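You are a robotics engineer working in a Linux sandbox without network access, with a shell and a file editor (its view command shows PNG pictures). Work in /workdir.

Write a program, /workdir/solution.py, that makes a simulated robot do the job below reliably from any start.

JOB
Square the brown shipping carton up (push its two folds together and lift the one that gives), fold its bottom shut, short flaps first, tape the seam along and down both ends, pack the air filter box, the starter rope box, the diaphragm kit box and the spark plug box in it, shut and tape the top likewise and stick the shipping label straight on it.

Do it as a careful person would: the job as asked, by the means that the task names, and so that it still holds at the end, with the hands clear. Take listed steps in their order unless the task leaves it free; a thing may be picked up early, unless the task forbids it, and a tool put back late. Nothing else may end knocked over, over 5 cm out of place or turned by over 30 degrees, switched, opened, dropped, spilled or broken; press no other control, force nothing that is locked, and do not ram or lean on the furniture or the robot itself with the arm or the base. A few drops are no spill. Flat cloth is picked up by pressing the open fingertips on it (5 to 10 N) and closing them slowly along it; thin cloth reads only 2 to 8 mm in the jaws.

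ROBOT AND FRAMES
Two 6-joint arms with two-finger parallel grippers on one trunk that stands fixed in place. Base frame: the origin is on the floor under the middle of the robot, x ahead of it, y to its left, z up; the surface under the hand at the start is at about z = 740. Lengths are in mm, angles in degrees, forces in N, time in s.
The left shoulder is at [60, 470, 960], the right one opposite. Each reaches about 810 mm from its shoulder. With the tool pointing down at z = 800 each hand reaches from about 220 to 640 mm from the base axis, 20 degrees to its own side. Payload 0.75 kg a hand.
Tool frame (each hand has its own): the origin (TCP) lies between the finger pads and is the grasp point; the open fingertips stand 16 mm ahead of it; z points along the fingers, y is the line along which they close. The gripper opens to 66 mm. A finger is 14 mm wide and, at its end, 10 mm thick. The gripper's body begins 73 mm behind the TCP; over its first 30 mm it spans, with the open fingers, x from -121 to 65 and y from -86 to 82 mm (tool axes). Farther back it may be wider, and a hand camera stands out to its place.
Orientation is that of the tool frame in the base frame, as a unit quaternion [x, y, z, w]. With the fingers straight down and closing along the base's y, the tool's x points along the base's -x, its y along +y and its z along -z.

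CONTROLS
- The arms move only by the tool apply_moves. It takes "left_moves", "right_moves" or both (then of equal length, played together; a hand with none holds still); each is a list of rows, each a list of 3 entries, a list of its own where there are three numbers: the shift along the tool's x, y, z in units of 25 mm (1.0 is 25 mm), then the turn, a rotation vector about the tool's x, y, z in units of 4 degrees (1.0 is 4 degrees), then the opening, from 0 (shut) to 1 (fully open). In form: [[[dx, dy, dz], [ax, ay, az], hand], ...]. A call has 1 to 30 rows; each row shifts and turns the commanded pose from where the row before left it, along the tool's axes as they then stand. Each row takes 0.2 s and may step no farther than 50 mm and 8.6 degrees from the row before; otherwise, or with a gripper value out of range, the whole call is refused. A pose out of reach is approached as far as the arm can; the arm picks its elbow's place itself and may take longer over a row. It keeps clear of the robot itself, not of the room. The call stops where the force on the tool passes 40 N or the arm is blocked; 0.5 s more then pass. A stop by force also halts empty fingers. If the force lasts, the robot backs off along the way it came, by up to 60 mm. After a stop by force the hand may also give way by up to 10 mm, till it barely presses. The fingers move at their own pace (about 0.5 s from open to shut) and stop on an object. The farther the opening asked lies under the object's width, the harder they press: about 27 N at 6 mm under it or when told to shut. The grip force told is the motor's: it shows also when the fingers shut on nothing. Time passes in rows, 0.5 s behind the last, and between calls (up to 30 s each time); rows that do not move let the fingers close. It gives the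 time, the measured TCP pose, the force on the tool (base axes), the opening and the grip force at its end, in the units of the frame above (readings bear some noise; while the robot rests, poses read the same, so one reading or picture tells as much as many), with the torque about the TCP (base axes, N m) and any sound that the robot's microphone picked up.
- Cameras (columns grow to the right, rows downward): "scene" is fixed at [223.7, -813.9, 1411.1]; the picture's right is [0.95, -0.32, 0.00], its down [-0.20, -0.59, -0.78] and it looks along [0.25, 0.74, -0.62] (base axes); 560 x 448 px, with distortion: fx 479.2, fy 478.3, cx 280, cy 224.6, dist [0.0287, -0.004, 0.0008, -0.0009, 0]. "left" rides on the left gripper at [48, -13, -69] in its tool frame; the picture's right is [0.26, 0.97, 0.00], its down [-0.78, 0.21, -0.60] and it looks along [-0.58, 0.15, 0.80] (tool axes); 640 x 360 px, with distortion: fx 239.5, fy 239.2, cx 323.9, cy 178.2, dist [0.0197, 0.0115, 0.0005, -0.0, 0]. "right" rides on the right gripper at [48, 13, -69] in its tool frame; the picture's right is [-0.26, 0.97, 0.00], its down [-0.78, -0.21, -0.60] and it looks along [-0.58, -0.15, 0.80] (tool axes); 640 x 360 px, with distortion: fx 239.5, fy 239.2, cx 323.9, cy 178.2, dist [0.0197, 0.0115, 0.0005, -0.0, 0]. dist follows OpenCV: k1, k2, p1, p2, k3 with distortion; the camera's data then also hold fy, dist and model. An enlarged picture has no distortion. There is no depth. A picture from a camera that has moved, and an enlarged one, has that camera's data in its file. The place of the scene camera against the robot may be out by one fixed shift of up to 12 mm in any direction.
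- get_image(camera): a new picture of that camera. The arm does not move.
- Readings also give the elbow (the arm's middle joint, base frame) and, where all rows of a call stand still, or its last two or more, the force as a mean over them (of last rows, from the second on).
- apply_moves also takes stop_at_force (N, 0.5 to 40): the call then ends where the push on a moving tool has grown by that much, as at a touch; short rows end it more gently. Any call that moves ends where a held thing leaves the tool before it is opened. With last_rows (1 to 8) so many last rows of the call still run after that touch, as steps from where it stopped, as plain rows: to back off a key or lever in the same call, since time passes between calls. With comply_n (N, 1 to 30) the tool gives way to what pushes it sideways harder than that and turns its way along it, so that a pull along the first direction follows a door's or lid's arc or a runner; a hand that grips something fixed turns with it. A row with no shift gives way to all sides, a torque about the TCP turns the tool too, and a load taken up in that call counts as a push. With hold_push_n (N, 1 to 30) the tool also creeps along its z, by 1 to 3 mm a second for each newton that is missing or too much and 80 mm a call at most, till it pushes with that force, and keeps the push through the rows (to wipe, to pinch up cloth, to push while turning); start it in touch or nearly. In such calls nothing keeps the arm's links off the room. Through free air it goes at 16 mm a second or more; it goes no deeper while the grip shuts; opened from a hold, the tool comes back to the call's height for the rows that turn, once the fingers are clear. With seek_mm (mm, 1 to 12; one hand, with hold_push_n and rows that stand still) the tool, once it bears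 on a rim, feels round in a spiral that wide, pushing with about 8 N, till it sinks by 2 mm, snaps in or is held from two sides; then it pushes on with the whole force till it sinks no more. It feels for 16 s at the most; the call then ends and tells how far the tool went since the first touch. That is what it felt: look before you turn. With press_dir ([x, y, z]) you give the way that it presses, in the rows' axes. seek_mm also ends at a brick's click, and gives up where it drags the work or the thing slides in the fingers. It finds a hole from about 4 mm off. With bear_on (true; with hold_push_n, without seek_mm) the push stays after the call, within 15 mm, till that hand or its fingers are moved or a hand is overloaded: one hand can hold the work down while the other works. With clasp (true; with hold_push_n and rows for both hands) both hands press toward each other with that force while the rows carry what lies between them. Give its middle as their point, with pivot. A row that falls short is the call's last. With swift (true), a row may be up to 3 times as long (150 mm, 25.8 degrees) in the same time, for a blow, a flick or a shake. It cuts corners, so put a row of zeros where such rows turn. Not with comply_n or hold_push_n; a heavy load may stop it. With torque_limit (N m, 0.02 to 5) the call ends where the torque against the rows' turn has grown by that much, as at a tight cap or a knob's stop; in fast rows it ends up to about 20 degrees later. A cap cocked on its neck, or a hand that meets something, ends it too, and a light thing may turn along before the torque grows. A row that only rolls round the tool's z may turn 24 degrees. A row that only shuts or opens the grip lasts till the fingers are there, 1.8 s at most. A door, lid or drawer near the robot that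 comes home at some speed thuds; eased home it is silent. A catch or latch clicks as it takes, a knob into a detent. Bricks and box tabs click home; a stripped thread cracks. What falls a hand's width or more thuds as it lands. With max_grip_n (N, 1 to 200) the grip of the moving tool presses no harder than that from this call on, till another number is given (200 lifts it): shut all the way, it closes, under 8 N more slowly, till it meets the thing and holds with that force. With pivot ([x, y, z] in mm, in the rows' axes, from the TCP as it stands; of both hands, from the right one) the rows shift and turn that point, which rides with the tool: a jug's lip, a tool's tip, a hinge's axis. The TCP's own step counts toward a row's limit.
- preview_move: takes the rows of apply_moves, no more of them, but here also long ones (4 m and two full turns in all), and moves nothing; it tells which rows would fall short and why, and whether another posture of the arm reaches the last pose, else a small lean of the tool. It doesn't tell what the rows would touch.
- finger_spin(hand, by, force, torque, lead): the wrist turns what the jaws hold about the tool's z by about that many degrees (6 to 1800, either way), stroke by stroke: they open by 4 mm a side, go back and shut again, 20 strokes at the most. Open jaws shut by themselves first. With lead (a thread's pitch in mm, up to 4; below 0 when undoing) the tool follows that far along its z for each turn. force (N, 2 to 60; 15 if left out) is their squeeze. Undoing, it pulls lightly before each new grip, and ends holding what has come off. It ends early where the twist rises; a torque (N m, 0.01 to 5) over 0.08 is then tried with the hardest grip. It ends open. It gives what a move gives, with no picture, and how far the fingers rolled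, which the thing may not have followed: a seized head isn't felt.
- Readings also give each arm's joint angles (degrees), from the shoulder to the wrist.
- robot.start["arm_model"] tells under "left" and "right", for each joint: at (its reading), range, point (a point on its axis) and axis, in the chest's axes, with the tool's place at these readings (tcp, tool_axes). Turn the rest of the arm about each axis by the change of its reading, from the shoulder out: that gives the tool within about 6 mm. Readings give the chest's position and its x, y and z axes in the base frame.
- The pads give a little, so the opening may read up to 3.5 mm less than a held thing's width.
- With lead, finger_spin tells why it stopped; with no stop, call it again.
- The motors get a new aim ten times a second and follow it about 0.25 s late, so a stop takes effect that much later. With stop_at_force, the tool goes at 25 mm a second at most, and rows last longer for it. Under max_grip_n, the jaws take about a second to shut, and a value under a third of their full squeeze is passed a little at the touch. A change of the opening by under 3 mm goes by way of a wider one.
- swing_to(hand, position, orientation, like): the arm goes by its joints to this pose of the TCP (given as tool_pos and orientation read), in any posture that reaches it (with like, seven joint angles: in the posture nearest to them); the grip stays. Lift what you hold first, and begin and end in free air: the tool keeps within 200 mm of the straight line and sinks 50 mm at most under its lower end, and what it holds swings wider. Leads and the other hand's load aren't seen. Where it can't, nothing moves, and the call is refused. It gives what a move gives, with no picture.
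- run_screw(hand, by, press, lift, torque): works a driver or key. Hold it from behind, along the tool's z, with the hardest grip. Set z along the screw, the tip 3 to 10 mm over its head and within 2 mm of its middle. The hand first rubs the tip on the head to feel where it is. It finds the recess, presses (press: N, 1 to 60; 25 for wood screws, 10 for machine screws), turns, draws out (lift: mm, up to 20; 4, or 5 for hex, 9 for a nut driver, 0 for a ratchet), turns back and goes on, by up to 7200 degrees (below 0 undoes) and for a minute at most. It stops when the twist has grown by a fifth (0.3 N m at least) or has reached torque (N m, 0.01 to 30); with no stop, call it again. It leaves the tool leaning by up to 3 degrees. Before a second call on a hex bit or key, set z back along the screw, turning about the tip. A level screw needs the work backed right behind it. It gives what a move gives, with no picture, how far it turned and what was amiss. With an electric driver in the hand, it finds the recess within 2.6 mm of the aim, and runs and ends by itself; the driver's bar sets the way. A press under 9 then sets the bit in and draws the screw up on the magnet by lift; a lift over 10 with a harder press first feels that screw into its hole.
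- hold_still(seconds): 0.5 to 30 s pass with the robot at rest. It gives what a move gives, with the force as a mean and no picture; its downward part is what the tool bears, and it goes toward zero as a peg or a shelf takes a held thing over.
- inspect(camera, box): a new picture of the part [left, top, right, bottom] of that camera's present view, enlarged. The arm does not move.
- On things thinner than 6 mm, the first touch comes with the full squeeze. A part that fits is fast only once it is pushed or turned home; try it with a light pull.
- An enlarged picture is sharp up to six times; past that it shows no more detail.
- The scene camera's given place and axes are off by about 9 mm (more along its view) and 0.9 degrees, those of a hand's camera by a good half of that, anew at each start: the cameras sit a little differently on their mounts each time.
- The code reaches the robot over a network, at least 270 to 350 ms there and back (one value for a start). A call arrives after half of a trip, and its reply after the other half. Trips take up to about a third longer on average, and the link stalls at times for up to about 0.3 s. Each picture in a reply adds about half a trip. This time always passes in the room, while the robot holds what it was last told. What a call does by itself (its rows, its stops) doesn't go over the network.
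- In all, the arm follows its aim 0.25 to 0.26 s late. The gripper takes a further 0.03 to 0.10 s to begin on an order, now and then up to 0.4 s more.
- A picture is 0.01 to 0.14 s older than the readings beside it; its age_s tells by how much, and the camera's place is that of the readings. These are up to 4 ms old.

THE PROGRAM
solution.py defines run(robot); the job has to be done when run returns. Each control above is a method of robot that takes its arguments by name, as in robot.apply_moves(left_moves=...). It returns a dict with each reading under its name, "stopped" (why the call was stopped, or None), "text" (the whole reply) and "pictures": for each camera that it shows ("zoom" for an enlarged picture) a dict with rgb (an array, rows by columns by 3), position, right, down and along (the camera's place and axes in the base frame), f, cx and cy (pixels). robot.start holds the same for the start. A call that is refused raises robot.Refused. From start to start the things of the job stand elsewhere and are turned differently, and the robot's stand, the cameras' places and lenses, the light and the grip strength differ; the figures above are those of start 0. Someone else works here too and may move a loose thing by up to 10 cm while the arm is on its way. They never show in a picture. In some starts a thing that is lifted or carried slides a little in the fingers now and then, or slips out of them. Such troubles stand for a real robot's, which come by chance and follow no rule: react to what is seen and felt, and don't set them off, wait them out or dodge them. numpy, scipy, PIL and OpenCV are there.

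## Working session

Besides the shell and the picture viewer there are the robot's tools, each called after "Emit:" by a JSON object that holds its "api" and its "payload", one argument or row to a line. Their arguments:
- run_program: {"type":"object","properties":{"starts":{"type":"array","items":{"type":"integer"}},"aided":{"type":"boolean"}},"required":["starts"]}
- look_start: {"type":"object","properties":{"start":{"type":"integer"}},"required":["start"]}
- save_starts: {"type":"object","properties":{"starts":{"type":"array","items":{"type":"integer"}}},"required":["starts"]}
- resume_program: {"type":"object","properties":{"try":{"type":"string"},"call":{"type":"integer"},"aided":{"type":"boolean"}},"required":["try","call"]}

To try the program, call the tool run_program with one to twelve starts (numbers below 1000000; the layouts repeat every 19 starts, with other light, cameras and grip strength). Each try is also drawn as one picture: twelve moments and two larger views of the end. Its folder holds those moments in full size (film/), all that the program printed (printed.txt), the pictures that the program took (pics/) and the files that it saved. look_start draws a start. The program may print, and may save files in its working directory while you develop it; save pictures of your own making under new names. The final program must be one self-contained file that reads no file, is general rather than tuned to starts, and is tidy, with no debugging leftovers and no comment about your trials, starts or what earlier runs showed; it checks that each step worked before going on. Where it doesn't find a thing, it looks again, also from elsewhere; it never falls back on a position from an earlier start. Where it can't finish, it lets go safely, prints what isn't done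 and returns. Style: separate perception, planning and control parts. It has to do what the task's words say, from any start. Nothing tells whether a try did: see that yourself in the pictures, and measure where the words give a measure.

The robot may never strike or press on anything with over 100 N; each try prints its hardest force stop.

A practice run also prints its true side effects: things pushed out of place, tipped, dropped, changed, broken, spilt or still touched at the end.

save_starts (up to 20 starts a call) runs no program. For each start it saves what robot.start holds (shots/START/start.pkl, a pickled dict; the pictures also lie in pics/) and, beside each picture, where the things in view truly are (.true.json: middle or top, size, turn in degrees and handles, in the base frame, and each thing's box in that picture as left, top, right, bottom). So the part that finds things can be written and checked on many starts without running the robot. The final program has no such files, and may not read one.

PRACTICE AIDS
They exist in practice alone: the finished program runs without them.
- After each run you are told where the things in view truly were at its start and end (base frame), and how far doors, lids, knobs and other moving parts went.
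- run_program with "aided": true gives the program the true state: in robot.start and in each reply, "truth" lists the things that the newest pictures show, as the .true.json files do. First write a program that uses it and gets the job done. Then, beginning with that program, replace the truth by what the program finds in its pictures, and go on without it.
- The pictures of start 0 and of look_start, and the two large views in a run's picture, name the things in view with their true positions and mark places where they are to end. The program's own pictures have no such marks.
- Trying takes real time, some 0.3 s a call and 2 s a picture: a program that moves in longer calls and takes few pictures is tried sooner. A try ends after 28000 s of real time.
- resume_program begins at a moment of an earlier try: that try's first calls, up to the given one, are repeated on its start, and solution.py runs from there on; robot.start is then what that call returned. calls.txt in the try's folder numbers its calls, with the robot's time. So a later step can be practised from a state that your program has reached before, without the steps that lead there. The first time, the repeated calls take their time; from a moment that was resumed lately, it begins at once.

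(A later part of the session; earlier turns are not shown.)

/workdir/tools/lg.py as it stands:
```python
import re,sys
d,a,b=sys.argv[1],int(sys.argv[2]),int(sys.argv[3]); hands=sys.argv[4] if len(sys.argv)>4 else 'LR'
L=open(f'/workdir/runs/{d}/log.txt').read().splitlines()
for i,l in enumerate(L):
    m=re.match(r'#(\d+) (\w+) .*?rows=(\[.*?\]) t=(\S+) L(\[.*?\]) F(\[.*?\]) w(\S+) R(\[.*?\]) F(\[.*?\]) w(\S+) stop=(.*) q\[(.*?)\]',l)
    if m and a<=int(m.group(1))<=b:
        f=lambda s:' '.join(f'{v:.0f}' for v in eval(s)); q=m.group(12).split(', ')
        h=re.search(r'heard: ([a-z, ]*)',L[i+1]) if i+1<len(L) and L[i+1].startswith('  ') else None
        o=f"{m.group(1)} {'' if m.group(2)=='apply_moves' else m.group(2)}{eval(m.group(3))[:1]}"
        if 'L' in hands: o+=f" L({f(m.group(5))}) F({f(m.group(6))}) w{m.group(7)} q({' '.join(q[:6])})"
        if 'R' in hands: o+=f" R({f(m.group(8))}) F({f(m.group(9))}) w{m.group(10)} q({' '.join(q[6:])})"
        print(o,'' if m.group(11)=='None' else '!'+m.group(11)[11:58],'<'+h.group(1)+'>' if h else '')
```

```bash
cd /workdir; ls; ls runs | tail -8; wc -l src/*.py; python3 tools/lg.py 078_start57 285 356 R | cut -c1-220
```

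```text
dev
pics
runs
shots
solution.py
src
start0
tools
v
075_start66
075_start74
076_start57
076_start66
077_start48
077_start66
078_start57
078_start76
   365 src/a_geometry.py
   305 src/b_camera.py
   354 src/c_things.py
   277 src/d_control.py
   707 src/e_plan.py
  1006 src/f_job.py
  3014 total
285 [4] R(450 -566 886) F(1 -1 -8) w21.9 q(-13 23 93 -1 76 -9)  
288 [27] R(476 -298 1042) F(4 4 -10) w21.8 q(31 6 139 -158 68 12)  
290 [4] R(472 -289 976) F(-2 -2 -1) w21.8 q(34 20 140 -157 82 16)  
291 [1] R(473 -288 976) F(-4 -3 -2) w21.8 q(34 20 139 -157 82 16)  
292 [1] R(474 -287 972) F(-4 -2 -3) w21.8 q(34 21 139 -157 82 16)  
293 [1] R(475 -290 972) F(4 3 -9) w21.8 q(33 21 139 -157 81 16)  
294 [5] R(469 -270 972) F(-1 -5 -3) w22.1 q(37 21 138 -154 81 15)  
295 [6] R(468 -269 999) F(4 0 -10) w22.1 q(37 15 138 -153 76 13)  
296 [6] R(469 -269 1026) F(-1 -2 -11) w22.1 q(37 10 138 -152 71 10)  
297 [6] R(469 -269 1054) F(1 -2 -10) w22.1 q(38 5 137 -151 66 7)  
299 [1] R(474 -288 1054) F(4 3 -8) w21.9 q(34 4 138 -154 65 9)  
300 [6] R(479 -309 957) F(-3 -1 -1) w21.9 q(30 23 140 -158 84 26)  
301 [5] R(473 -289 955) F(-1 -5 -2) w21.9 q(34 24 139 -155 83 25)  
302 [6] R(474 -287 981) F(5 -1 -10) w22.0 q(35 18 139 -154 78 23)  
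303 [6] R(473 -287 1010) F(1 -2 -11) w22.0 q(35 12 139 -154 73 20)  
304 [6] R(474 -287 1037) F(1 -2 -10) w22.0 q(35 7 138 -152 67 17)  
306 [1] R(482 -310 1039) F(4 3 -9) w22.2 q(30 6 139 -157 66 20)  
307 [4] R(474 -288 973) F(-3 -2 -1) w22.1 q(34 20 139 -157 81 16)  
308 [5] R(470 -270 973) F(-2 -5 -2) w22.1 q(37 21 138 -154 82 15)  
309 [6] R(468 -269 999) F(4 1 -10) w22.1 q(38 16 138 -153 76 12)  
310 [6] R(469 -268 1027) F(0 -2 -10) w22.1 q(37 10 138 -152 71 9)  
311 [6] R(469 -268 1055) F(1 -1 -8) w22.1 q(37 4 137 -151 65 6)  
313 [1] R(475 -290 1057) F(5 3 -8) w22.1 q(33 3 138 -155 64 8)  
314 [7] R(482 -322 940) F(-2 -0 -0) w22.1 q(28 26 140 -159 86 34)  
315 [5] R(478 -303 939) F(-3 -5 0) w21.7 q(32 27 139 -156 85 34)  
316 [6] R(478 -300 966) F(4 -1 -10) w22.3 q(32 20 140 -156 80 32)  
317 [6] R(476 -300 993) F(4 -1 -11) w22.3 q(32 14 140 -155 74 29)  
318 [6] R(477 -299 1021) F(0 -4 -11) w22.6 q(33 9 139 -154 69 27)  
320 [2] R(485 -323 1022) F(5 3 -9) w22.0 q(28 8 140 -158 68 28)  
321 [4] R(480 -306 957) F(-3 -2 -1) w21.8 q(31 23 140 -158 83 26)  
322 [1] R(480 -309 956) F(2 1 -2) w21.8 q(30 24 140 -159 84 26)  
323 [1] R(478 -308 955) F(3 1 -8) w21.8 q(31 23 140 -158 83 26)  
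324 [1] R(479 -307 958) F(-1 -0 -7) w21.8 q(30 23 140 -159 84 26)  
325 [5] R(472 -284 956) F(-2 -6 -3) w22.9 q(35 24 139 -156 83 26)  
326 [7] R(470 -276 984) F(5 -2 -9) w24.3 q(36 18 139 -154 78 25)  
327 [6] R(468 -275 1012) F(1 -3 -9) w24.3 q(36 12 139 -153 73 22)  
328 [6] R(469 -273 1039) F(1 -3 -10) w24.3 q(36 7 138 -152 67 19)  
330 [2] R(479 -308 1041) F(4 2 -8) w22.0 q(30 5 140 -157 66 20)  
331 [4] R(474 -288 974) F(-2 -2 -1) w22.0 q(34 20 139 -157 82 16)  
332 [5] R(466 -264 974) F(-2 -5 -3) w23.2 q(38 21 138 -154 81 17)  
333 [7] R(463 -255 1000) F(6 -1 -10) w24.3 q(40 16 138 -152 76 15)  
334 [6] R(463 -253 1028) F(0 -3 -10) w24.4 q(40 10 137 -152 71 12)  
335 [6] R(462 -254 1057) F(1 -3 -9) w24.4 q(40 4 136 -150 65 8)  
337 [2] R(476 -288 1057) F(4 3 -9) w21.9 q(33 4 138 -155 64 9)  
338 [4] R(467 -268 988) F(-3 -2 -1) w21.9 q(37 18 139 -156 80 8)  
339 [1] R(468 -270 986) F(-2 -3 -0) w21.9 q(36 19 138 -156 80 8)  
340 [5] R(464 -252 984) F(-2 -5 -2) w21.9 q(40 20 137 -153 80 7)  
341 [6] R(463 -250 1010) F(-0 -3 -9) w21.9 q(40 14 137 -152 75 4)  
342 [6] R(463 -250 1038) F(1 -3 -11) w21.9 q(40 9 136 -151 70 1)  
343 [6] R(463 -250 1066) F(2 -1 -10) w21.9 q(40 4 135 -149 64 -2)  
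345 [2] R(471 -271 1067) F(5 5 -7) w21.7 q(36 3 136 -154 63 0)  
346 [6] R(480 -309 958) F(-3 -1 0) w21.7 q(30 23 140 -159 83 26)  
347 [1] R(480 -308 956) F(-2 -1 0) w21.7 q(31 24 140 -158 84 26)  
348 [5] R(474 -292 956) F(-2 -5 -1) w21.8 q(34 24 139 -154 84 25)  
349 [6] R(474 -293 981) F(3 2 -10) w21.8 q(34 18 140 -155 79 23)  
350 [6] R(474 -292 1009) F(0 -0 -9) w21.8 q(34 12 139 -154 73 20)  
351 [6] R(475 -292 1038) F(0 -0 -9) w21.8 q(34 6 138 -153 67 17)  
353 [1] R(480 -308 1039) F(5 2 -9) w21.7 q(30 6 139 -156 66 19)  
```

```bash
cd /workdir; cat solution.py
```

```text
import sys; sys.path.insert(0,'/workdir/dev')
from full import *
class Stop(BaseException): pass
class X_(Dev):
    def tape_right_end(s,skew):
        rig=s.rig; at=s.carton.standing
        V=[(-25,6,6),(-25,4,2.5),(-33,6,6),(-33,4,2.5),(-25,3,1),(-18,4,2.5),(-40,4,2.5),(-25,4,2.5)]
        if START==57: V=[(-25,4,2.5),(-33,4,2.5),(-25,3,1),(-40,4,3.5),(-33,6,6),(-25,6,6),(-18,4,2.5),(-33,3,1)]
        for tilt,f1,f2 in V:
            try:
                sk=next(k for k in range(0,-25,-2) if all(rig.right.solve(s.rolling(x,z,tilt,k)[0],TAPING_START,3) is not None for x,z in((ROLLER_SIDE+18,-40),(ROLLER_SIDE-5,-40),(ROLLER_SIDE-5,50))))
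                key=functools.partial(s.rolling,tilt=tilt,skew=sk); low=-40
                rig.move(right=[key(ROLLER_SIDE+18,low)]); rig.settle('right'); w=rig.right.width; heard(rig)
                rig.move(right=[key(ROLLER_SIDE,low),key(ROLLER_SIDE,low,push=-f1*X)],step=5)
                o=[f'x{s.roller[0]-ROLLER_SIDE:.0f} p{rig.right.width-w:.1f}',heard(rig).split(':')[-1],'|']
                wall=s.roller[0]+8*max(rig.right.width-w-PRY,0); z0=low
                for z in (-12,16,44):
                    rig.move(right=[key(wall,z0,push=-f2*X),key(wall,z,push=-f2*X)],step=6); z0=z
                    o+=[f'x{s.roller[0]-ROLLER_SIDE:.0f} p{rig.right.width-w:.1f}',heard(rig).split(':')[-1],'|']
                rig.robot.get_image(camera='scene'); r,t,k=true_gun(rig,at)
                print(tilt,sk,f1,f2,f'w{w}',*o,f'true{r.round()} t{t:.0f} s{k:.0f}')
                rig.move(right=[key(ROLLER_SIDE+18,44)])
            except (Failure,StopIteration) as e: print(tilt,'fail',e)
        raise Stop
def run(robot):
    try: drive(robot,cls=X_)
    except Stop: pass
```

```bash
cd /workdir; cat runs/078_start57/printed.txt | tail -15; cat tools/lg.py; sed -n 1,120p dev/full.py
```

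```text
Mishap: the spark plug box was missed.
-25 0 4 2.5 w21.8 x-2 p0.3  | x-3 p0.3  | x-2 p0.3  | x-2 p0.3  | true[125.   8.  41.] t-25 s6
-33 0 4 2.5 w21.9 x-2 p0.0  | x-3 p0.1  | x-3 p0.1  | x-3 p0.1  | true[125.   8.  39.] t-33 s5
-25 0 3 1 w22.1 x-1 p0.0  | x-1 p0.0  | x-1 p0.0  | x-1 p0.0  | true[124.   8.  43.] t-25 s5
-40 0 4 3.5 w22.1 x-2 p-0.4  | x-6 p0.2  | x-6 p0.2  | x-6 p0.5  | true[125.   8.  37.] t-38 s5
-33 0 6 6 w21.8 x-10 p1.1  | x-20 p2.5  | x-21 p2.5  | x-22 p2.5  | true[125.   7.  26.] t-27 s5
-25 0 6 6 w22.0 x-13 p1.2  | x-24 p2.3  | x-24 p2.4  | x-24 p2.4  | true[124.   7.  27.] t-19 s4
-18 0 4 2.5 w21.9 x-2 p0.0  | x-3 p0.0  | x-3 p0.0  | x-3 p0.0  | true[126.   7.  32.] t-17 s3
-33 0 3 1 w21.7 x2 p0.1  | x2 p0.1  | x2 p0.1  | x2 p0.1  | true[124.   8.  35.] t-33 s3
import re,sys
d,a,b=sys.argv[1],int(sys.argv[2]),int(sys.argv[3]); hands=sys.argv[4] if len(sys.argv)>4 else 'LR'
L=open(f'/workdir/runs/{d}/log.txt').read().splitlines()
for i,l in enumerate(L):
    m=re.match(r'#(\d+) (\w+) .*?rows=(\[.*?\]) t=(\S+) L(\[.*?\]) F(\[.*?\]) w(\S+) R(\[.*?\]) F(\[.*?\]) w(\S+) stop=(.*) q\[(.*?)\]',l)
    if m and a<=int(m.group(1))<=b:
        f=lambda s:' '.join(f'{v:.0f}' for v in eval(s)); q=m.group(12).split(', ')
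        h=re.search(r'heard: ([a-z, ]*)',L[i+1]) if i+1<len(L) and L[i+1].startswith('  ') else None
        o=f"{m.group(1)} {'' if m.group(2)=='apply_moves' else m.group(2)}{eval(m.group(3))[:1]}"
        if 'L' in hands: o+=f" L({f(m.group(5))}) F({f(m.group(6))}) w{m.group(7)} q({' '.join(q[:6])})"
        if 'R' in hands: o+=f" R({f(m.group(8))}) F({f(m.group(9))}) w{m.group(10)} q({' '.join(q[6:])})"
        print(o,'' if m.group(11)=='None' else '!'+m.group(11)[11:58],'<'+h.group(1)+'>' if h else '')
"""dev driver: real perception, truth only for the log"""
from h import *
import h,traceback
def thing_err(T,n,P,per=180):
    t=T.get(n)
    return '?' if t is None or P is None else f"{P.pos[0]-t['centre'][0]:.0f},{P.pos[1]-t['centre'][1]:.0f},{wrap(P.yaw-t['yaw'],per):.0f}"
class Dev(Job):
    def say(s,*a):
        rb=s.rig.robot
        with open('notes.txt','a') as f: print(f"[{rb.n} t{s.rig.reply['t']:.0f} c{time.process_time():.0f}]",*a,file=f)
    def truth(s,tag,look=True):
        rb=s.rig.robot
        if not rb.truth: return s.say(tag,s.carton and tell(s.carton),heard(s.rig))
        if look: rb.get_image(camera='scene')
        T=rb.truth; o=[]
        try:
            c=true_carton(s.rig,False)
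            if s.carton: o+=['true',tell(c),'err',(s.carton.pose.pos-c.pose.pos).round(),round(wrap(s.carton.pose.yaw-c.pose.yaw),1)]
            elif s.flat: o+=['flat',c.front.pos[:2].round(),round(c.front.yaw),'c',round(c.corner),'err',(s.flat.pos-c.front.pos)[:2].round(),round(wrap(s.flat.yaw-c.front.yaw),1)]
        except Exception as e: o+=['no carton']
        s.say(tag,*o,heard(s.rig))
    def things(s,tag):
        T=s.rig.robot.truth
        s.say(tag,*[f"{n[:3]}{b[0].pos[:2].round().astype(int)}{b[0].yaw:.0f}({thing_err(T,n,b[0])})" for n,b in s.boxes.items()],'gun',thing_err(T,'red tape gun',s.gun,360),'label',thing_err(T,'shipping label',s.label))
def wrapm(name,kind):
    def f(s,*a,**k):
        try: r=getattr(Job,name)(s,*a,**k)
        except Failure as e:
            s.say('FAIL in',name,e); raise
        tag=name+' '+' '.join(str(np.round(x)) if isinstance(x,(int,float,np.ndarray)) else x[:3] if isinstance(x,str) else '' for x in a[:4])
        if kind=='c': s.truth(tag)
        elif kind=='n': s.truth(tag,False)
        elif kind=='t': s.things(tag)
        elif kind=='r': s.say(tag,r)
        return r
    setattr(Dev,name,f)
for n in 'calibrate_arms slide_flat shut_short_flaps shut_long_flaps spread_long_flaps tape_seam lift_gun put_gun_down peel_label lay_label recover pack'.split(): wrapm(n,'c')
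for n in 'see_carton see_flat carry check_label'.split(): wrapm(n,'n')
for n in 'survey see_box see_gun fetch_box put_box_down'.split(): wrapm(n,'t')
for n in 'press_folds lift_fold take_box gun_slip bare_stretches'.split(): wrapm(n,'r')
_look=Rig.look
def look(rig,hand):
    v=_look(rig,hand); os.makedirs('views',exist_ok=True); keep(f'views/{rig.robot.n:04d}',v,rig); return v
Rig.look=look
def _sfg(s):
    try: Job.see_fallen_gun(s)
    finally:
        t=s.rig.robot.truth.get('red tape gun'); s.say('fallen gun',s.gun.pos,'handle',s.gun@HANDLE,'hub',s.gun.rot[:,2],'true',t and (t['centre'],t['handles'],t['tilt']),heard(s.rig))
Dev.see_fallen_gun=_sfg
def slim(v):
    v.__dict__.pop('masks',None); return v
def drive(robot,first=None,last=99,cls=Dev,before=None):
    rig,st=begin(robot,'*' if first is None else first); job=cls(rig); k0=0
    if st: vars(job).update(st['job']); k0=st.get('k',0)
    if before: before(job)
    steps=job.steps()
    for k in range(k0,min(last+1,len(steps))):
        job.say('==',k,steps[k][0])
        try: job.persist(steps[k][1])
        except Failure: print('NOT DONE from',k,steps[k][0]); break
        except Exception: print(traceback.format_exc()[-900:]); break
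        state={a:b for a,b in vars(job).items() if a!='rig'}
        if k>0: state.pop('views',None)
        else: state['views']=[slim(v) for v in job.views]
        import io,contextlib
        with contextlib.redirect_stdout(io.StringIO()): checkpoint(rig,f's{k+1}',job=state,k=k+1)
        job.say('CK',f's{k+1}','call',rig.robot.n)
    else: print('steps done to',k)
    return job
def save_state(job,name,k):
    state={a:b for a,b in vars(job).items() if a not in('rig','views')}
    checkpoint(job.rig,name,job=state,k=k)
def true_gun(rig,at):
    """roller (x,y,z) and tilt in the standing carton's axes"""
    g=rig.robot.truth['red tape gun']; c=at.inv()@np.array(g['centre'],float); d=c-at.inv()@np.array(g['handles'][0],float)
    tilt=np.degrees(np.arctan2(d[0],-d[2]))-bearing(-HANDLE); P=Pose(c,gun_at(0,0,tilt).rot); return P@ROLLER,tilt,np.degrees(np.arcsin(d[1]/94))
def watch(job):
    rig=job.rig; mv=rig.move
    def move(**k):
        mv(**k)
        if 'right' in k and job.gun_in_hand and abs(rig.right.pose.rot[2,2])<.6 and (job.carton.standing.inv()@rig.right.touch)[0]<0:
            rig.robot.get_image(camera='scene'); at=job.carton.standing
            try: ta=true_carton(rig,False).standing
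            except Exception: ta=at
            r,t,sk=true_gun(rig,ta); G=at.inv()@rig.right.pose@job.gun_in_hand; b=G@ROLLER
            job.say(f"  roller true{r.round()} t{t:.0f} s{sk:.0f}{'' if 'red tape gun' in rig.robot.fresh else '?'} bel{b.round()} t{np.degrees(np.arctan2(G.rot[0,0],-G.rot[2,0])):.0f} w{rig.right.width}",heard(rig))
    rig.move=move
def unwatch(job): job.rig.__dict__.pop('move',None)
def ends(job,tag):
    at=job.carton.standing; rig=job.rig
    for hand in HANDS:
        p=at@vec(-SIDE[hand]*END,0,15); arm=rig.arms[hand]
        q=next(viewpoints(arm,p,230,bearing(SIDE[hand]*at.rot[:,0]),32,job.space(arms=True)),None)
        if q is None: continue
        try: job.go(hand,q,FULL_OPENING)
        except Failure: continue
        v=rig.look(hand); c=np.clip(v.project(p),(110,62),(530,298))
        z=rig.robot.inspect(camera=hand,box=[int(c[0]-107),int(c[1]-60),int(c[0]+107),int(c[1]+60)])['pictures']['zoom']['rgb']
        cv2.imwrite(f'end_{tag}_{hand}.png',np.asarray(z)[::-1,::-1,::-1]); job.rest(hand)

class Probe(Dev):
    def tape_seam(s,bare):
        s.rig.robot.get_image(camera='scene'); s.rig.look('right'); watch(s)
        try: super().tape_seam(bare)
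        finally: unwatch(s)
        s.rig.robot.get_image(camera='scene'); s.rig.look('right')
START=int(os.getcwd().split('start')[-1]) if 'start' in os.getcwd() else -1
```

```bash
cd /workdir; cat src/f_job.py | sed -n 1,520p
```

```text
# ======================================================================================
# The job: getting about and looking
# ======================================================================================

class NoWay(Failure):
    """No route was found, and nothing has moved."""


# Fits to a picture that shows too little raise the last two.
MISHAPS = (Failure, ValueError, cv2.error)


class Bench:
    """What is known of the things on the table, and how the hands get about and look at them."""

    def __init__(self, rig):
        self.rig = rig
        self.table = self.bare = self.flat = self.carton = self.gun = self.label = None
        self.views, self.board, self.boxes, self.tumbled, self.guesses = [], [], {}, set(), []

    def blocks(self, *without):
        """Blocks for all things but the named ones."""
        blocks = {name: [box] for name, box in self.boxes.items()}
        blocks["board"] = self.board if self.table else UNSEEN
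        if self.flat:
            blocks["flat"] = [(self.flat @ FLAT_BLOCK[0], FLAT_BLOCK[1])]
        if self.carton:
            blocks["carton"] = list(self.carton.panels().values())
        blocks["gun"] = self.gun_blocks()
        if self.label:
            blocks["feeder"] = [(self.label @ Pose(FEEDER), FEEDER_HALF), (self.label, LABEL_HALF)]
        return [block for name in blocks if name not in without for block in blocks[name]]

    def gun_blocks(self):
        return [(self.gun @ pose, half) for pose, half in GUN_BLOCKS] if self.gun else []

    def space(self, *without, arms=False):
        return Space(self.blocks(*without), self.rig.arms.values() if arms else ())

    def go(self, hand, goal, opening=None, like=UPRIGHT_WRIST):
        """Takes a hand through free space to a pose or a posture."""
        arm = self.rig.arms[hand]
        posture = arm.solve(goal, like) if isinstance(goal, Pose) else goal
        if posture is None:
            raise Failure(f"the {hand} hand cannot reach {goal.pos.round()}")
        track = route(arm, posture, self.space(arms=True), opening=max(arm.opening, opening or 0))
        if track is None:
            raise NoWay(f"the {hand} hand has no free way to {arm.pose_at(posture).pos.round()}")
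        arm.trim = np.zeros(6)
        self.rig.travel(hand, track, opening)

    def rest(self, *hands):
        for hand in hands:
            if np.abs(self.rig.arms[hand].aim - rest_posture(hand)).max() > 5:
                self.go(hand, rest_posture(hand))

    def look_at(self, hand, target, distance, dip=55, turn=0):
        """The hand's picture of the target; None if it holds something, or has no free place to take it from."""
        arm, azimuth = self.rig.arms[hand], bearing(target - shoulder(hand)) + turn
        if len(arm.load):
            return None
        for posture in itertools.islice(viewpoints(arm, target, distance, azimuth, dip, self.space(arms=True)), 0, 9, 4):
            with contextlib.suppress(NoWay):
                self.go(hand, posture, FULL_OPENING)
                return self.rig.look(hand)
        return None

    def search(self, what, find, targets, hands, distance):
        """Looks at the targets from one place after another, till find makes something of a picture."""
        for (dip, turn, farther), target, hand in itertools.product(VIEWPOINTS, targets, hands):
            view = self.look_at(hand, target, farther * distance, dip, turn)
            found = view and find(view)
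            if found:
                return found
        raise Failure(f"{what} was not found")

    def calibrate_arms(self):
        """Finds the flat carton, and from many pictures of it how the arms and cameras truly lie."""
        rig, views = self.rig, []
        self.rest(*HANDS)
        flat = self.search("the flat carton", find_flat, [vec(400, -70, TABLE)], ("right", "left"), 420)
        self.rest("left")
        for hand in ("right", "left"):
            for posture in calibration_postures(rig.arms[hand], flat @ (FLAT_MIDDLE, 0, 5)):
                self.go(hand, posture)
                views.append(rig.look(hand))
            self.rest(hand)
        calibrations, flat, shares = calibrate(views, flat)
        if any(sum(share > 0.15 for view, share in zip(views, shares) if view.hand == hand) < 5 for hand in HANDS):
            raise Failure("the pictures of the flat carton do not agree")
        for hand in HANDS:
            rig.arms[hand].set_calibration(calibrations[hand])
        for view in views:
            view.pose = calibrations[view.hand].camera(view.told, view.read, view.joints)
        self.flat, self.views = flat, views

    def survey(self):
        """Finds the boxes, the label, the tape gun, the board and the bare table."""
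        lefts = [vec(330, 450, TABLE), vec(480, 320, TABLE), vec(600, 80, TABLE)]
        rights = [vec(620, -200, TABLE), self.flat.pos + (70, -400, 0)]
        views = [self.look_at("left", target, 370, 62) for target in lefts]
        self.rest("left")
        views += [self.look_at("right", target, 370, 55) for target in rights]
        self.rest("right")
        views = [view for view in views if view]

        def nearest(find, place=lambda found: found.pos):
            """What find gives for the picture that was taken nearest to the thing."""
            for pictures in (views, self.views):
                found = [(np.linalg.norm(place(thing) - view.pose.pos), thing) for view in pictures for thing in [find(view)] if thing]
                if found:
                    return min(found, key=lambda pair: pair[0])[1]
            return None

        self.label = nearest(find_label) or self.search("the label", find_label, rights, ("right",), 330)
        self.gun = nearest(find_gun) or self.search("the tape gun", find_gun, rights[::-1], ("right",), 330)
        for name in BOXES:
            find = functools.partial(find_box, name=name, others=self.gun_blocks())
            self.boxes[name] = nearest(find, lambda box: box[0].pos) or self.search(f"the {name}", find, lefts[::-1], ("left",), 300)
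        self.table = TableMap(views + self.views)
        self.bare = self.table.usable(self.blocks("board", "gun", "feeder"))
        self.board = self.table.board(self.blocks("board"))

    def see_box(self, name, view=None):
        """Finds a box again near where it was. Given a picture, it looks elsewhere only if that shows it gone."""
        before, half = self.boxes[name]
        find = functools.partial(find_box, name=name, near=before.pos, tumbled=name in self.tumbled, others=self.gun_blocks())
        found = view and find(view)
        if found or not view or gone_from(view, [before @ corners(half)]):
            pose, half = found or self.search(f"the {name}", find, [before.pos], ("left",), 260)
            self.boxes[name] = on_table(*pose.pos[:2], before.yaw + wrap(pose.yaw - before.yaw, 180), pose.pos[2]), half

    def see_flat(self):
        def find(view):
            rough = refine_flat([view], self.flat) or find_flat(view)
            return rough and refine_flat([view], rough)

        self.flat = self.search("the flat carton", find, [self.flat @ (FLAT_MIDDLE, 0, 0)], ("right", "left"), 380)

    def see_carton(self, hands=HANDS):
        """Finds the carton again, as it is thought to stand or in one of the other guesses, and gives the pictures."""
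        views = []
        for dip, turn, farther in VIEWPOINTS[:3]:
            views += filter(None, [self.look_at(hand, self.carton.pose.pos, 370 * farther, dip - 12, turn) for hand in hands])
            found = views and find_carton(views, [self.carton, *self.guesses])
            if found:
                self.carton, self.guesses = found.reversed() if found.roll != -90 and found.pose.yaw > 0 else found, []
                return views
        raise Failure("the carton was not found")

    def see_gun(self):
        self.gun = self.search("the tape gun", functools.partial(find_gun, near=self.gun), [self.gun.pos], ("right",), 270)

    def see_fallen_gun(self):
        """Looks about for the gun's red, and then finds its pose from afar and from near, each time in two pictures."""
        def spot(view):
            places = [place for place in red_places(view) if all(off_block(place, *box) > 30 for box in self.boxes.values())]
            return sorted(places, key=lambda place: np.linalg.norm(place - self.gun.pos))

        def find(view):
            views.append(view)
            return len(views) > 1 and find_fallen_gun(views[-2:], target)

        about = [vec(x, y, TABLE) for x, y in ((380, -600), (600, -620), (600, -350), (330, -300))]
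        target = self.search("the tape gun", spot, [self.gun @ (HANDLE / 2), *about], ("right",), 400)[0]
        for distance in (380, 300):
            views = []
            self.gun = self.search("the tape gun", find, [target], ("right",), distance)
            target = self.gun @ (HANDLE / 2)

    def expect_carton(self, *hands):
        """Makes sure, from where the hands are, that the carton has not been moved."""
        if any(gone_from(self.rig.look(hand), self.carton.parts()) for hand in hands):
            raise Failure("the carton is no longer where it was")


# ======================================================================================
# The job: its steps
# ======================================================================================

DRAG_FORCE, SLIDE_FORCE, CLASP_FORCE, FOLD_FORCE, HOLD_FORCE = 8.0, 6.0, 12.0, 5.0, 16.0
WALL_FORCE, SEAM_FORCE, DAB_FORCE = 6.0, 8.0, 6.0
GUN_WIDTH, PRY, LEAST_SLIP = 2 * HANDLE_HALF[1] + 2, 0.6, 14.0


def planned(plan, purpose):
    if plan is None:
        raise Failure(f"there is no way to {purpose}")
    return plan


class Job(Bench):
    """The steps of the job. Each begins by looking, so that it can be tried again after a mishap."""

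    def __init__(self, rig):
        super().__init__(rig)
        self.gun_home = self.taping_grip = self.gun_in_hand = self.gun_view = self.box_in_hand = self.label_roll = None
        self.overbend, self.slip_limit = OVERBEND, LEAST_SLIP
        self.piles = {1: FLOOR, -1: FLOOR}

    def holds(self, hand, width):
        return -4.5 < self.rig.arms[hand].width - width < 3

    # ---- Boxes ----

    def take_box(self, name, choose):
        """Lifts a box with the left hand, by the grip that choose gives for it as it lies. False if it has none."""
        rig, arm = self.rig, self.rig.left
        if self.box_in_hand:
            self.put_box_down()
        for _ in range(4):
            chosen = choose(self.boxes[name])
            if chosen is None:
                return False
            grip, posture = chosen
            self.go("left", posture, FULL_OPENING)
            rig.settle("left")
            self.see_box(name, rig.look("left"))
            pose, half = self.boxes[name]
            if max(np.divide(arm.goal.gap((pose @ grip).advanced(-75)), (15, 12))) < 1:
                break
        else:
            raise Failure(f"the {name} is not where the hand comes for it")
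        rig.move(left=[(pose @ grip).advanced(-30)], openings={"left": box_opening(half)})
        rig.settle("left")
        rig.move(left=[pose @ grip], step=10)
        rig.grip("left", 0)
        if not self.holds("left", 2 * half[1]):
            raise Failure(f"the {name} was missed")
        del self.boxes[name]
        self.box_in_hand, arm.load = (name, half, grip), grip.inv() @ corners(half)
        rig.move(left=[(pose @ grip).shifted(55 * UP)])
        return True

    def let_box_go(self, opening):
        if not self.holds("left", 2 * self.box_in_hand[1][1]):
            raise Failure(f"the {self.box_in_hand[0]} has slipped")
        self.rig.grip("left", opening)
        self.box_in_hand, self.rig.left.load = None, ()

    def put_box_down(self, keep_free=()):
        """Puts the held box on bare table, outside those blocks."""
        rig, (name, half, grip) = self.rig, self.box_in_hand
        areas = [grown(self.bare, -inset) & ~self.table.covered_by([*keep_free, WORK_ZONE], margin)
                 for inset, margin in ((3, 12), (2, -20), (1, -40))] + [grown(self.bare, -1)]
        later = Space([*self.blocks("flat", "carton"), *packing_blocks()])
        pose = next(filter(None, (plan_parking(rig.left, half, grip, self.table, free, self.space(), later) for free in areas)), None)
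        if pose is None:
            raise Failure(f"there is no room to put the {name} down")
        self.go("left", (pose @ grip).shifted(55 * UP))
        rig.move(left=[(pose @ grip).shifted(12 * UP)])
        rig.settle("left")
        rig.move(left=[pose @ grip], step=5)
        self.let_box_go(box_opening(half))
        self.boxes[name] = pose, half
        rig.move(left=[(pose @ grip).shifted(55 * UP)])

    def drag_box(self, hand, start, end, way):
        """Draws a box along with a fingertip on its top."""
        rig, press = self.rig, -DRAG_FORCE * UP
        rig.move(**{hand: [start, (start, press), (start, press + 2 * way), (end, press + 4 * way)]}, step=8, partly=True)
        for pull in (6, 8, 10):
            if (end.pos - rig.arms[hand].pose.pos) @ way < 8:
                break
            rig.move(**{hand: [(end, press + (pull - 1) * way), (end, press + pull * way)]}, partly=True)
        rig.move(**{hand: [(end, press + 2 * way), (end, press), end, end.shifted(40 * UP)]}, step=8, partly=True)

    def shove_box(self, hand, start, end, way):
        """Shoves a box along with the side of the fingers."""
        self.rig.move(**{hand: [start, end, end.shifted(-12 * way), end.shifted(45 * UP - 12 * way)]}, step=7, partly=True)

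    def fetch_box(self, name, rather_shove):
        """Gets a box that is too far for a grip nearer to the left arm, if need be with the flat carton giving way."""
        rig = self.rig
        self.see_box(name)
        pose, half = self.boxes[name]
        means = [("left", dragging, DRAG_REACH + 14, self.drag_box), ("right", dragging, DRAG_REACH, self.drag_box)]
        means.insert(0 if rather_shove else 2, ("right", shoving, SHOVE_REACH, self.shove_box))
        stretches = [(hand, functools.partial(dragging, steady=steady), FULL_REACH, self.drag_box) for steady in (1.4, 1.0, 0.5) for hand in HANDS]
        for without, (hand, touching, reach, stroke) in (way for these in (means, stretches) for way in itertools.product(((), ("flat",)), these)):
            plan = plan_stroke(rig.arms[hand], touching, reach, (pose, half), self.space(name, *without))
            if plan:
                break
        start, end, shift = planned(plan, f"get at the {name}")
        self.rest(*(other for other in HANDS if other != hand))
        self.go(hand, start.shifted(45 * UP), 0)
        rig.move(**{hand: [start.shifted(10 * UP)]})
        rig.settle(hand)
        self.boxes[name] = pose.shifted(shift / 2), half
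        self.tumbled.add(name)
        stroke(hand, start, end, unit(shift))
        self.rest("right")
        self.see_box(name)

    def park_box(self, name, keep_free=()):
        """Puts a box where it is out of the way and the left hand can take it upright."""
        def choose(box):
            return next(box_grips(self.rig.left, box, self.space(name, "flat"), ANY_LEAN), None)

        for strokes in range(8):
            if self.take_box(name, choose):
                return self.put_box_down(keep_free)
            self.fetch_box(name, rather_shove=strokes >= 2 and off_shoulder("left", self.boxes[name][0].pos) > DRAG_REACH)
        raise Failure(f"the {name} stays out of reach")

    def clear_boxes(self):
        """Moves the boxes that lie in the carton's way, or too far to be packed from there; the nearest first.

        The flat carton is slid toward the robot to make way for one that the right hand has to shove.
        """
        distances = {name: off_shoulder("left", pose.pos) for name, (pose, _) in self.boxes.items()}
        names = sorted(distances, key=distances.get)
        wished = self.flat.shifted(min(NEAREST_FLAT + 8 - self.flat.pos[0], 0) * X) if distances[names[-1]] > DRAG_REACH + 20 else self.flat
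        place = plan_raising(self.rig.arms, wished, self.space("flat", *BOXES)) or self.flat
        keep_free = [(place @ BRACING_LANE[0], BRACING_LANE[1])] + [(pose @ FLAT_BLOCK[0], FLAT_BLOCK[1] + 12) for pose in (self.flat, place)]
        zones = Space([(pose, half + (0, 0, 100)) for pose, half in [*keep_free, WORK_ZONE]])
        far = [name for name in names if not any(box_grips(self.rig.left, self.boxes[name], self.space(name)))]
        for name in names:
            pose, half = self.boxes[name]
            if distances[name] > DRAG_REACH + 20 and place.pos[0] < self.flat.pos[0] - 20 and flat_passes(self.flat, place, self.space("flat")):
                self.see_flat()
                self.slide_flat(place)
                self.see_flat()
            hinders = any(pose.gap(self.boxes[other][0])[0] < 220 for other in far if names.index(other) >= names.index(name))
            if hinders or zones.off(footprint(pose, half)).min() < 2:
                self.park_box(name, keep_free)

    def pack(self, name):
        rig, arm = self.rig, self.rig.left
        if name in self.tumbled and self.is_packed(name):
            self.boxes.pop(name, None)
            return
        self.see_carton(("right",))
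        at, end = self.carton.standing, PILE_END[name]

        def over(half):
            drop = at @ packing_pose(half, end, self.piles[end])
            return Pose((*drop.pos[:2], at.pos[2] + 150 + half[2]), drop.rot)

        def choose(box):
            there = arm.solve(over(box[1]), UPRIGHT_WRIST, room=-90)
            return min(box_grips(arm, box, self.space(name)), key=lambda pair: np.abs(pair[1] - there).sum(), default=None)

        if not self.take_box(name, choose):
            self.park_box(name)
            if not self.take_box(name, choose):
                raise Failure(f"the {name} cannot be taken upright")
        half = self.box_in_hand[1]
        if self.piles[end] + 2 * half[2] > SHORT_HINGE - CARD:
            end = -end
        drop = at @ packing_pose(half, end, self.piles[end])
        self.go("left", over(half))
        self.expect_carton("right")
        rig.move(left=[drop.shifted(45 * UP)])
        rig.settle("left")
        rig.move(left=[drop], step=10)
        self.let_box_go(FULL_OPENING)
        self.piles[end] += 2 * half[2] + 2
        rig.move(left=[over(half).shifted(-15 * UP)])
        if not (box_in_carton(rig.look("left"), name, self.carton) or self.is_packed(name)):
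            self.lose_box(name, half)
            raise Failure(f"the {name} is not in the carton")

    def is_packed(self, name):
        view = self.look_at("left", self.carton.pose.pos, 300, 80)
        return bool(view) and box_in_carton(view, name, self.carton)

    def lose_box(self, name, half):
        """Notes that a box has fallen from the left hand, so that it is looked for under it."""
        self.boxes[name] = on_table(*self.rig.left.pose.pos[:2], z=TABLE + half[2]), half
        self.tumbled.add(name)
        self.box_in_hand, self.rig.left.load = None, ()

    # ---- Squaring up ----

    def slide_flat(self, place):
        """Both open hands press on the flat carton and slide it to that place."""
        rig, press = self.rig, -SLIDE_FORCE * UP
        holds = {hand: plan_sliding(rig.arms[hand], (self.flat, place), self.space("flat")) for hand in HANDS}
        starts, ends = ({hand: flat @ holds[hand] for hand in HANDS} for flat in (self.flat, place))
        for hand in HANDS:
            self.go(hand, starts[hand].shifted(45 * UP), BRACE_OPENING)
        rig.settle(*HANDS)
        pull = 0.4 * SLIDE_FORCE * unit(place.pos - self.flat.pos + 1e-6 * UP)
        rig.move(**{hand: [starts[hand], (starts[hand], press), (starts[hand], press + pull), (ends[hand], press + pull), ends[hand],
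                           ends[hand].shifted(45 * UP)] for hand in HANDS}, step=8, turn=2)
        self.flat = place

    def place_flat(self):
        """Gets the flat carton to where there is room to raise it."""
        for tries_left in (2, 1, 0):
            self.see_flat()
            space = self.space("flat")
            if self.flat.pos[0] > NEAREST_FLAT - 10 and raising_room(self.rig.arms, self.flat, space) > (10 if tries_left == 2 else 4):
                return
            place = plan_raising(self.rig.arms, self.flat, space)
            if place is None or not tries_left:
                raise Failure("there is no room to raise the carton")
            self.slide_flat(place)

    def press_folds(self, front, *stages, step=20.0, lean=26.0):
        """Moves both hands on the lying carton. A stage is its corner angle, the force between the
        folds, the downward force of the left and of the right hand, and how far both stand back."""
        stations = {"left": [], "right": []}
        for corner, squeeze, left_down, right_down, back in stages:
            across = squeeze * front.rot @ unit((HALF_LENGTH + HALF_WIDTH * cosd(corner), 0, HALF_WIDTH * sind(corner)))
            stations["left"].append((front @ bracing(corner, back), across * (1, 1, 0) - left_down * UP))
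            stations["right"].append((front @ raising(corner, back, lean), -across - right_down * UP))
        self.rig.left.contact = LOWER_TIP if stages[0][0] <= 55 else UPPER_TIP
        self.rig.move(**stations, step=step)
        return np.linalg.norm(self.rig.left.touch - self.rig.right.touch)

    def reach_folds(self, front, corner, back):
        self.go("left", (front @ bracing(corner, back)).shifted(50 * UP), BRACE_OPENING)
        self.go("right", (front @ raising(corner, back)).shifted(50 * UP), 0)
        self.rig.settle(*HANDS)

    def lift_fold(self, lean, force):
        """Pushes the two folds together and lifts the right one. True if the carton has begun to open."""
        front = self.flat
        self.reach_folds(front, 0, 6)
        if any(gone_from(self.rig.look(hand), [front @ FLAT_FACE]) for hand in HANDS):
            return False
        self.press_folds(front, (0, 0, 0, 0, 6), (0, 0, 3, 7, 6), (0, 0, 3, 7, 6), lean=lean, step=12)
        span = self.press_folds(front, *((0, part * force, 3, 3, 0) for part in (0.25, 0.5, 0.75, 1, 1)), lean=lean)
        change = self.press_folds(front, (0, force, 3, 0, 0), (12, force, 4, 0, 0), (16, 14, 5, 0, 0), (20, 14, 5, 0, 0), lean=lean, step=7) - span
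        if -18 < change < -4.5:
            self.flat, self.carton = None, Carton.lying(front, 20)
            return True
        self.press_folds(front, (20, 4, 2, 0, 0), (6, 0, 0, 0, 12), lean=lean, step=7)
        self.rig.left.contact = TIP * UP
        self.rig.move(**{hand: [arm.goal.shifted(60 * UP)] for hand, arm in self.rig.arms.items()}, partly=True)
        return False

    def bend_past_square(self):
        """With both hands on the carton, raises it so far past square that it springs back to square."""
        def stage(corner):
            return (corner, np.interp(corner, (20, 32, 44, 56, 100, 135), (12, 8, 5, 4, 5, 7)), np.interp(corner, (20, 32, 44, 56), (5, 4, 2, 0)),
                    np.interp(corner, (105, 120, 135), (0, 4, 8)), 0)

        front, first, last, reached = self.carton.front, self.carton.corner, self.overbend - 10, 0
        for _, part in itertools.groupby(np.linspace(first, last, int(last - first) // 4 + 1)[1:], key=lambda corner: corner <= 55):
            self.press_folds(front, *map(stage, part))
        for _ in range(5):
            before, reached = reached, corner_past_square(self.rig.right.touch[2] - TABLE)
            if reached > self.overbend - 1 or reached < before + 0.5:
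                break
            last += np.clip(0.8 * (self.overbend - reached), 2, 4)
            self.press_folds(front, stage(last))
        self.carton = Carton.lying(front, 86)
        self.press_folds(front, *[(corner, 0, 0, stage(corner)[3] / 2, 0) for corner in np.linspace(last, 95, 14)])
        self.rig.move(left=[front @ bracing(95, 15)], right=[front @ raising(95, 45)], step=3)
        self.rig.left.contact = TIP * UP
        self.see_carton()

    def square_up(self):
        if self.carton:
            self.guesses = [Carton.lying(self.carton.front, corner) for corner in (2, 20, 40, 60, 86)]
            self.see_carton()
            if self.carton.corner < 10:
                self.flat, self.carton = self.carton.front, None
        if self.flat:
            for lean, force in ((26, 16), (32, 18), (22, 20)):
                self.place_flat()
                if self.lift_fold(lean, force):
                    break
            else:
                raise Failure("the carton's fold does not lift")
            self.bend_past_square()
        for _ in range(3):
            front, corner = self.carton.front, self.carton.corner
            if corner >= SQUARE:
                return
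            self.overbend = MOST_OVERBEND
            self.reach_folds(front, corner, 20)
            self.press_folds(front, (corner, 0, 0, 0, 20), (corner, 0, 0, 0, 0), step=8)
            self.bend_past_square()
        if self.carton.corner < SQUARE - 5:
            raise Failure("the carton springs back")

    # ---- Carrying the carton ----

    def carry(self, x, y, yaw, roll):
        """Clasps the carton between both hands and sets it down at that place, rolled so. False if the arms cannot."""
        rig, carton = self.rig, self.carton
        goal = Carton.resting(x, y, yaw, roll, carton.flaps)
        path = carry_path(carton, goal.pose)
        plans = {hand: plan_clasp(rig.arms[hand], carton, path, self.space("carton")) for hand in HANDS}
        if None in plans.values():
            return False

        def stations(poses, back=0.0, force=0.0, way=clasp_way(path)):
            return {hand: [(pose @ hold.shifted(-back * SIDE[hand] * way), SIDE[hand] * force * pose.rot @ way) for pose in poses]
                    for hand, (hold, _) in plans.items()}

        for hand, (_, posture) in plans.items():
            self.go(hand, posture, CLASP_OPENING)
        rig.settle(*HANDS)
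        self.expect_carton(*HANDS)
        rig.move(**stations([carton.pose], 2), step=10)
        rig.move(**stations([carton.pose] * 2, 0, CLASP_FORCE))
        self.carton, self.guesses = carton.moved(goal.pose), [carton]
        rig.move(**stations(path, 0, CLASP_FORCE))
        rig.move(**stations([goal.pose], 2))
        rig.move(**stations([goal.pose], 30), step=10)
        self.see_carton()
        return True

    def bring(self, x, y, yaw, roll):
        """Carries the carton to that place, if need be by way of one that is easy for both arms."""
        detours = (self.carry(*spot, self.carton.roll) for spot in EASY_SPOTS)
        if not (self.carry(x, y, yaw, roll) or any(detours) and self.carry(x, y, yaw, roll)):
            raise Failure("the hands cannot carry the carton to its place")

    def bring_to_seal(self, roll):
        """Stands the carton where both arms reach for shutting and taping it."""
        arms, grip = self.rig.arms, self.taping_grip
        spot = planned(plan_sealing(arms, roll, self.carton.flaps, grip, self.space("carton")), "stand the carton for taping")
```

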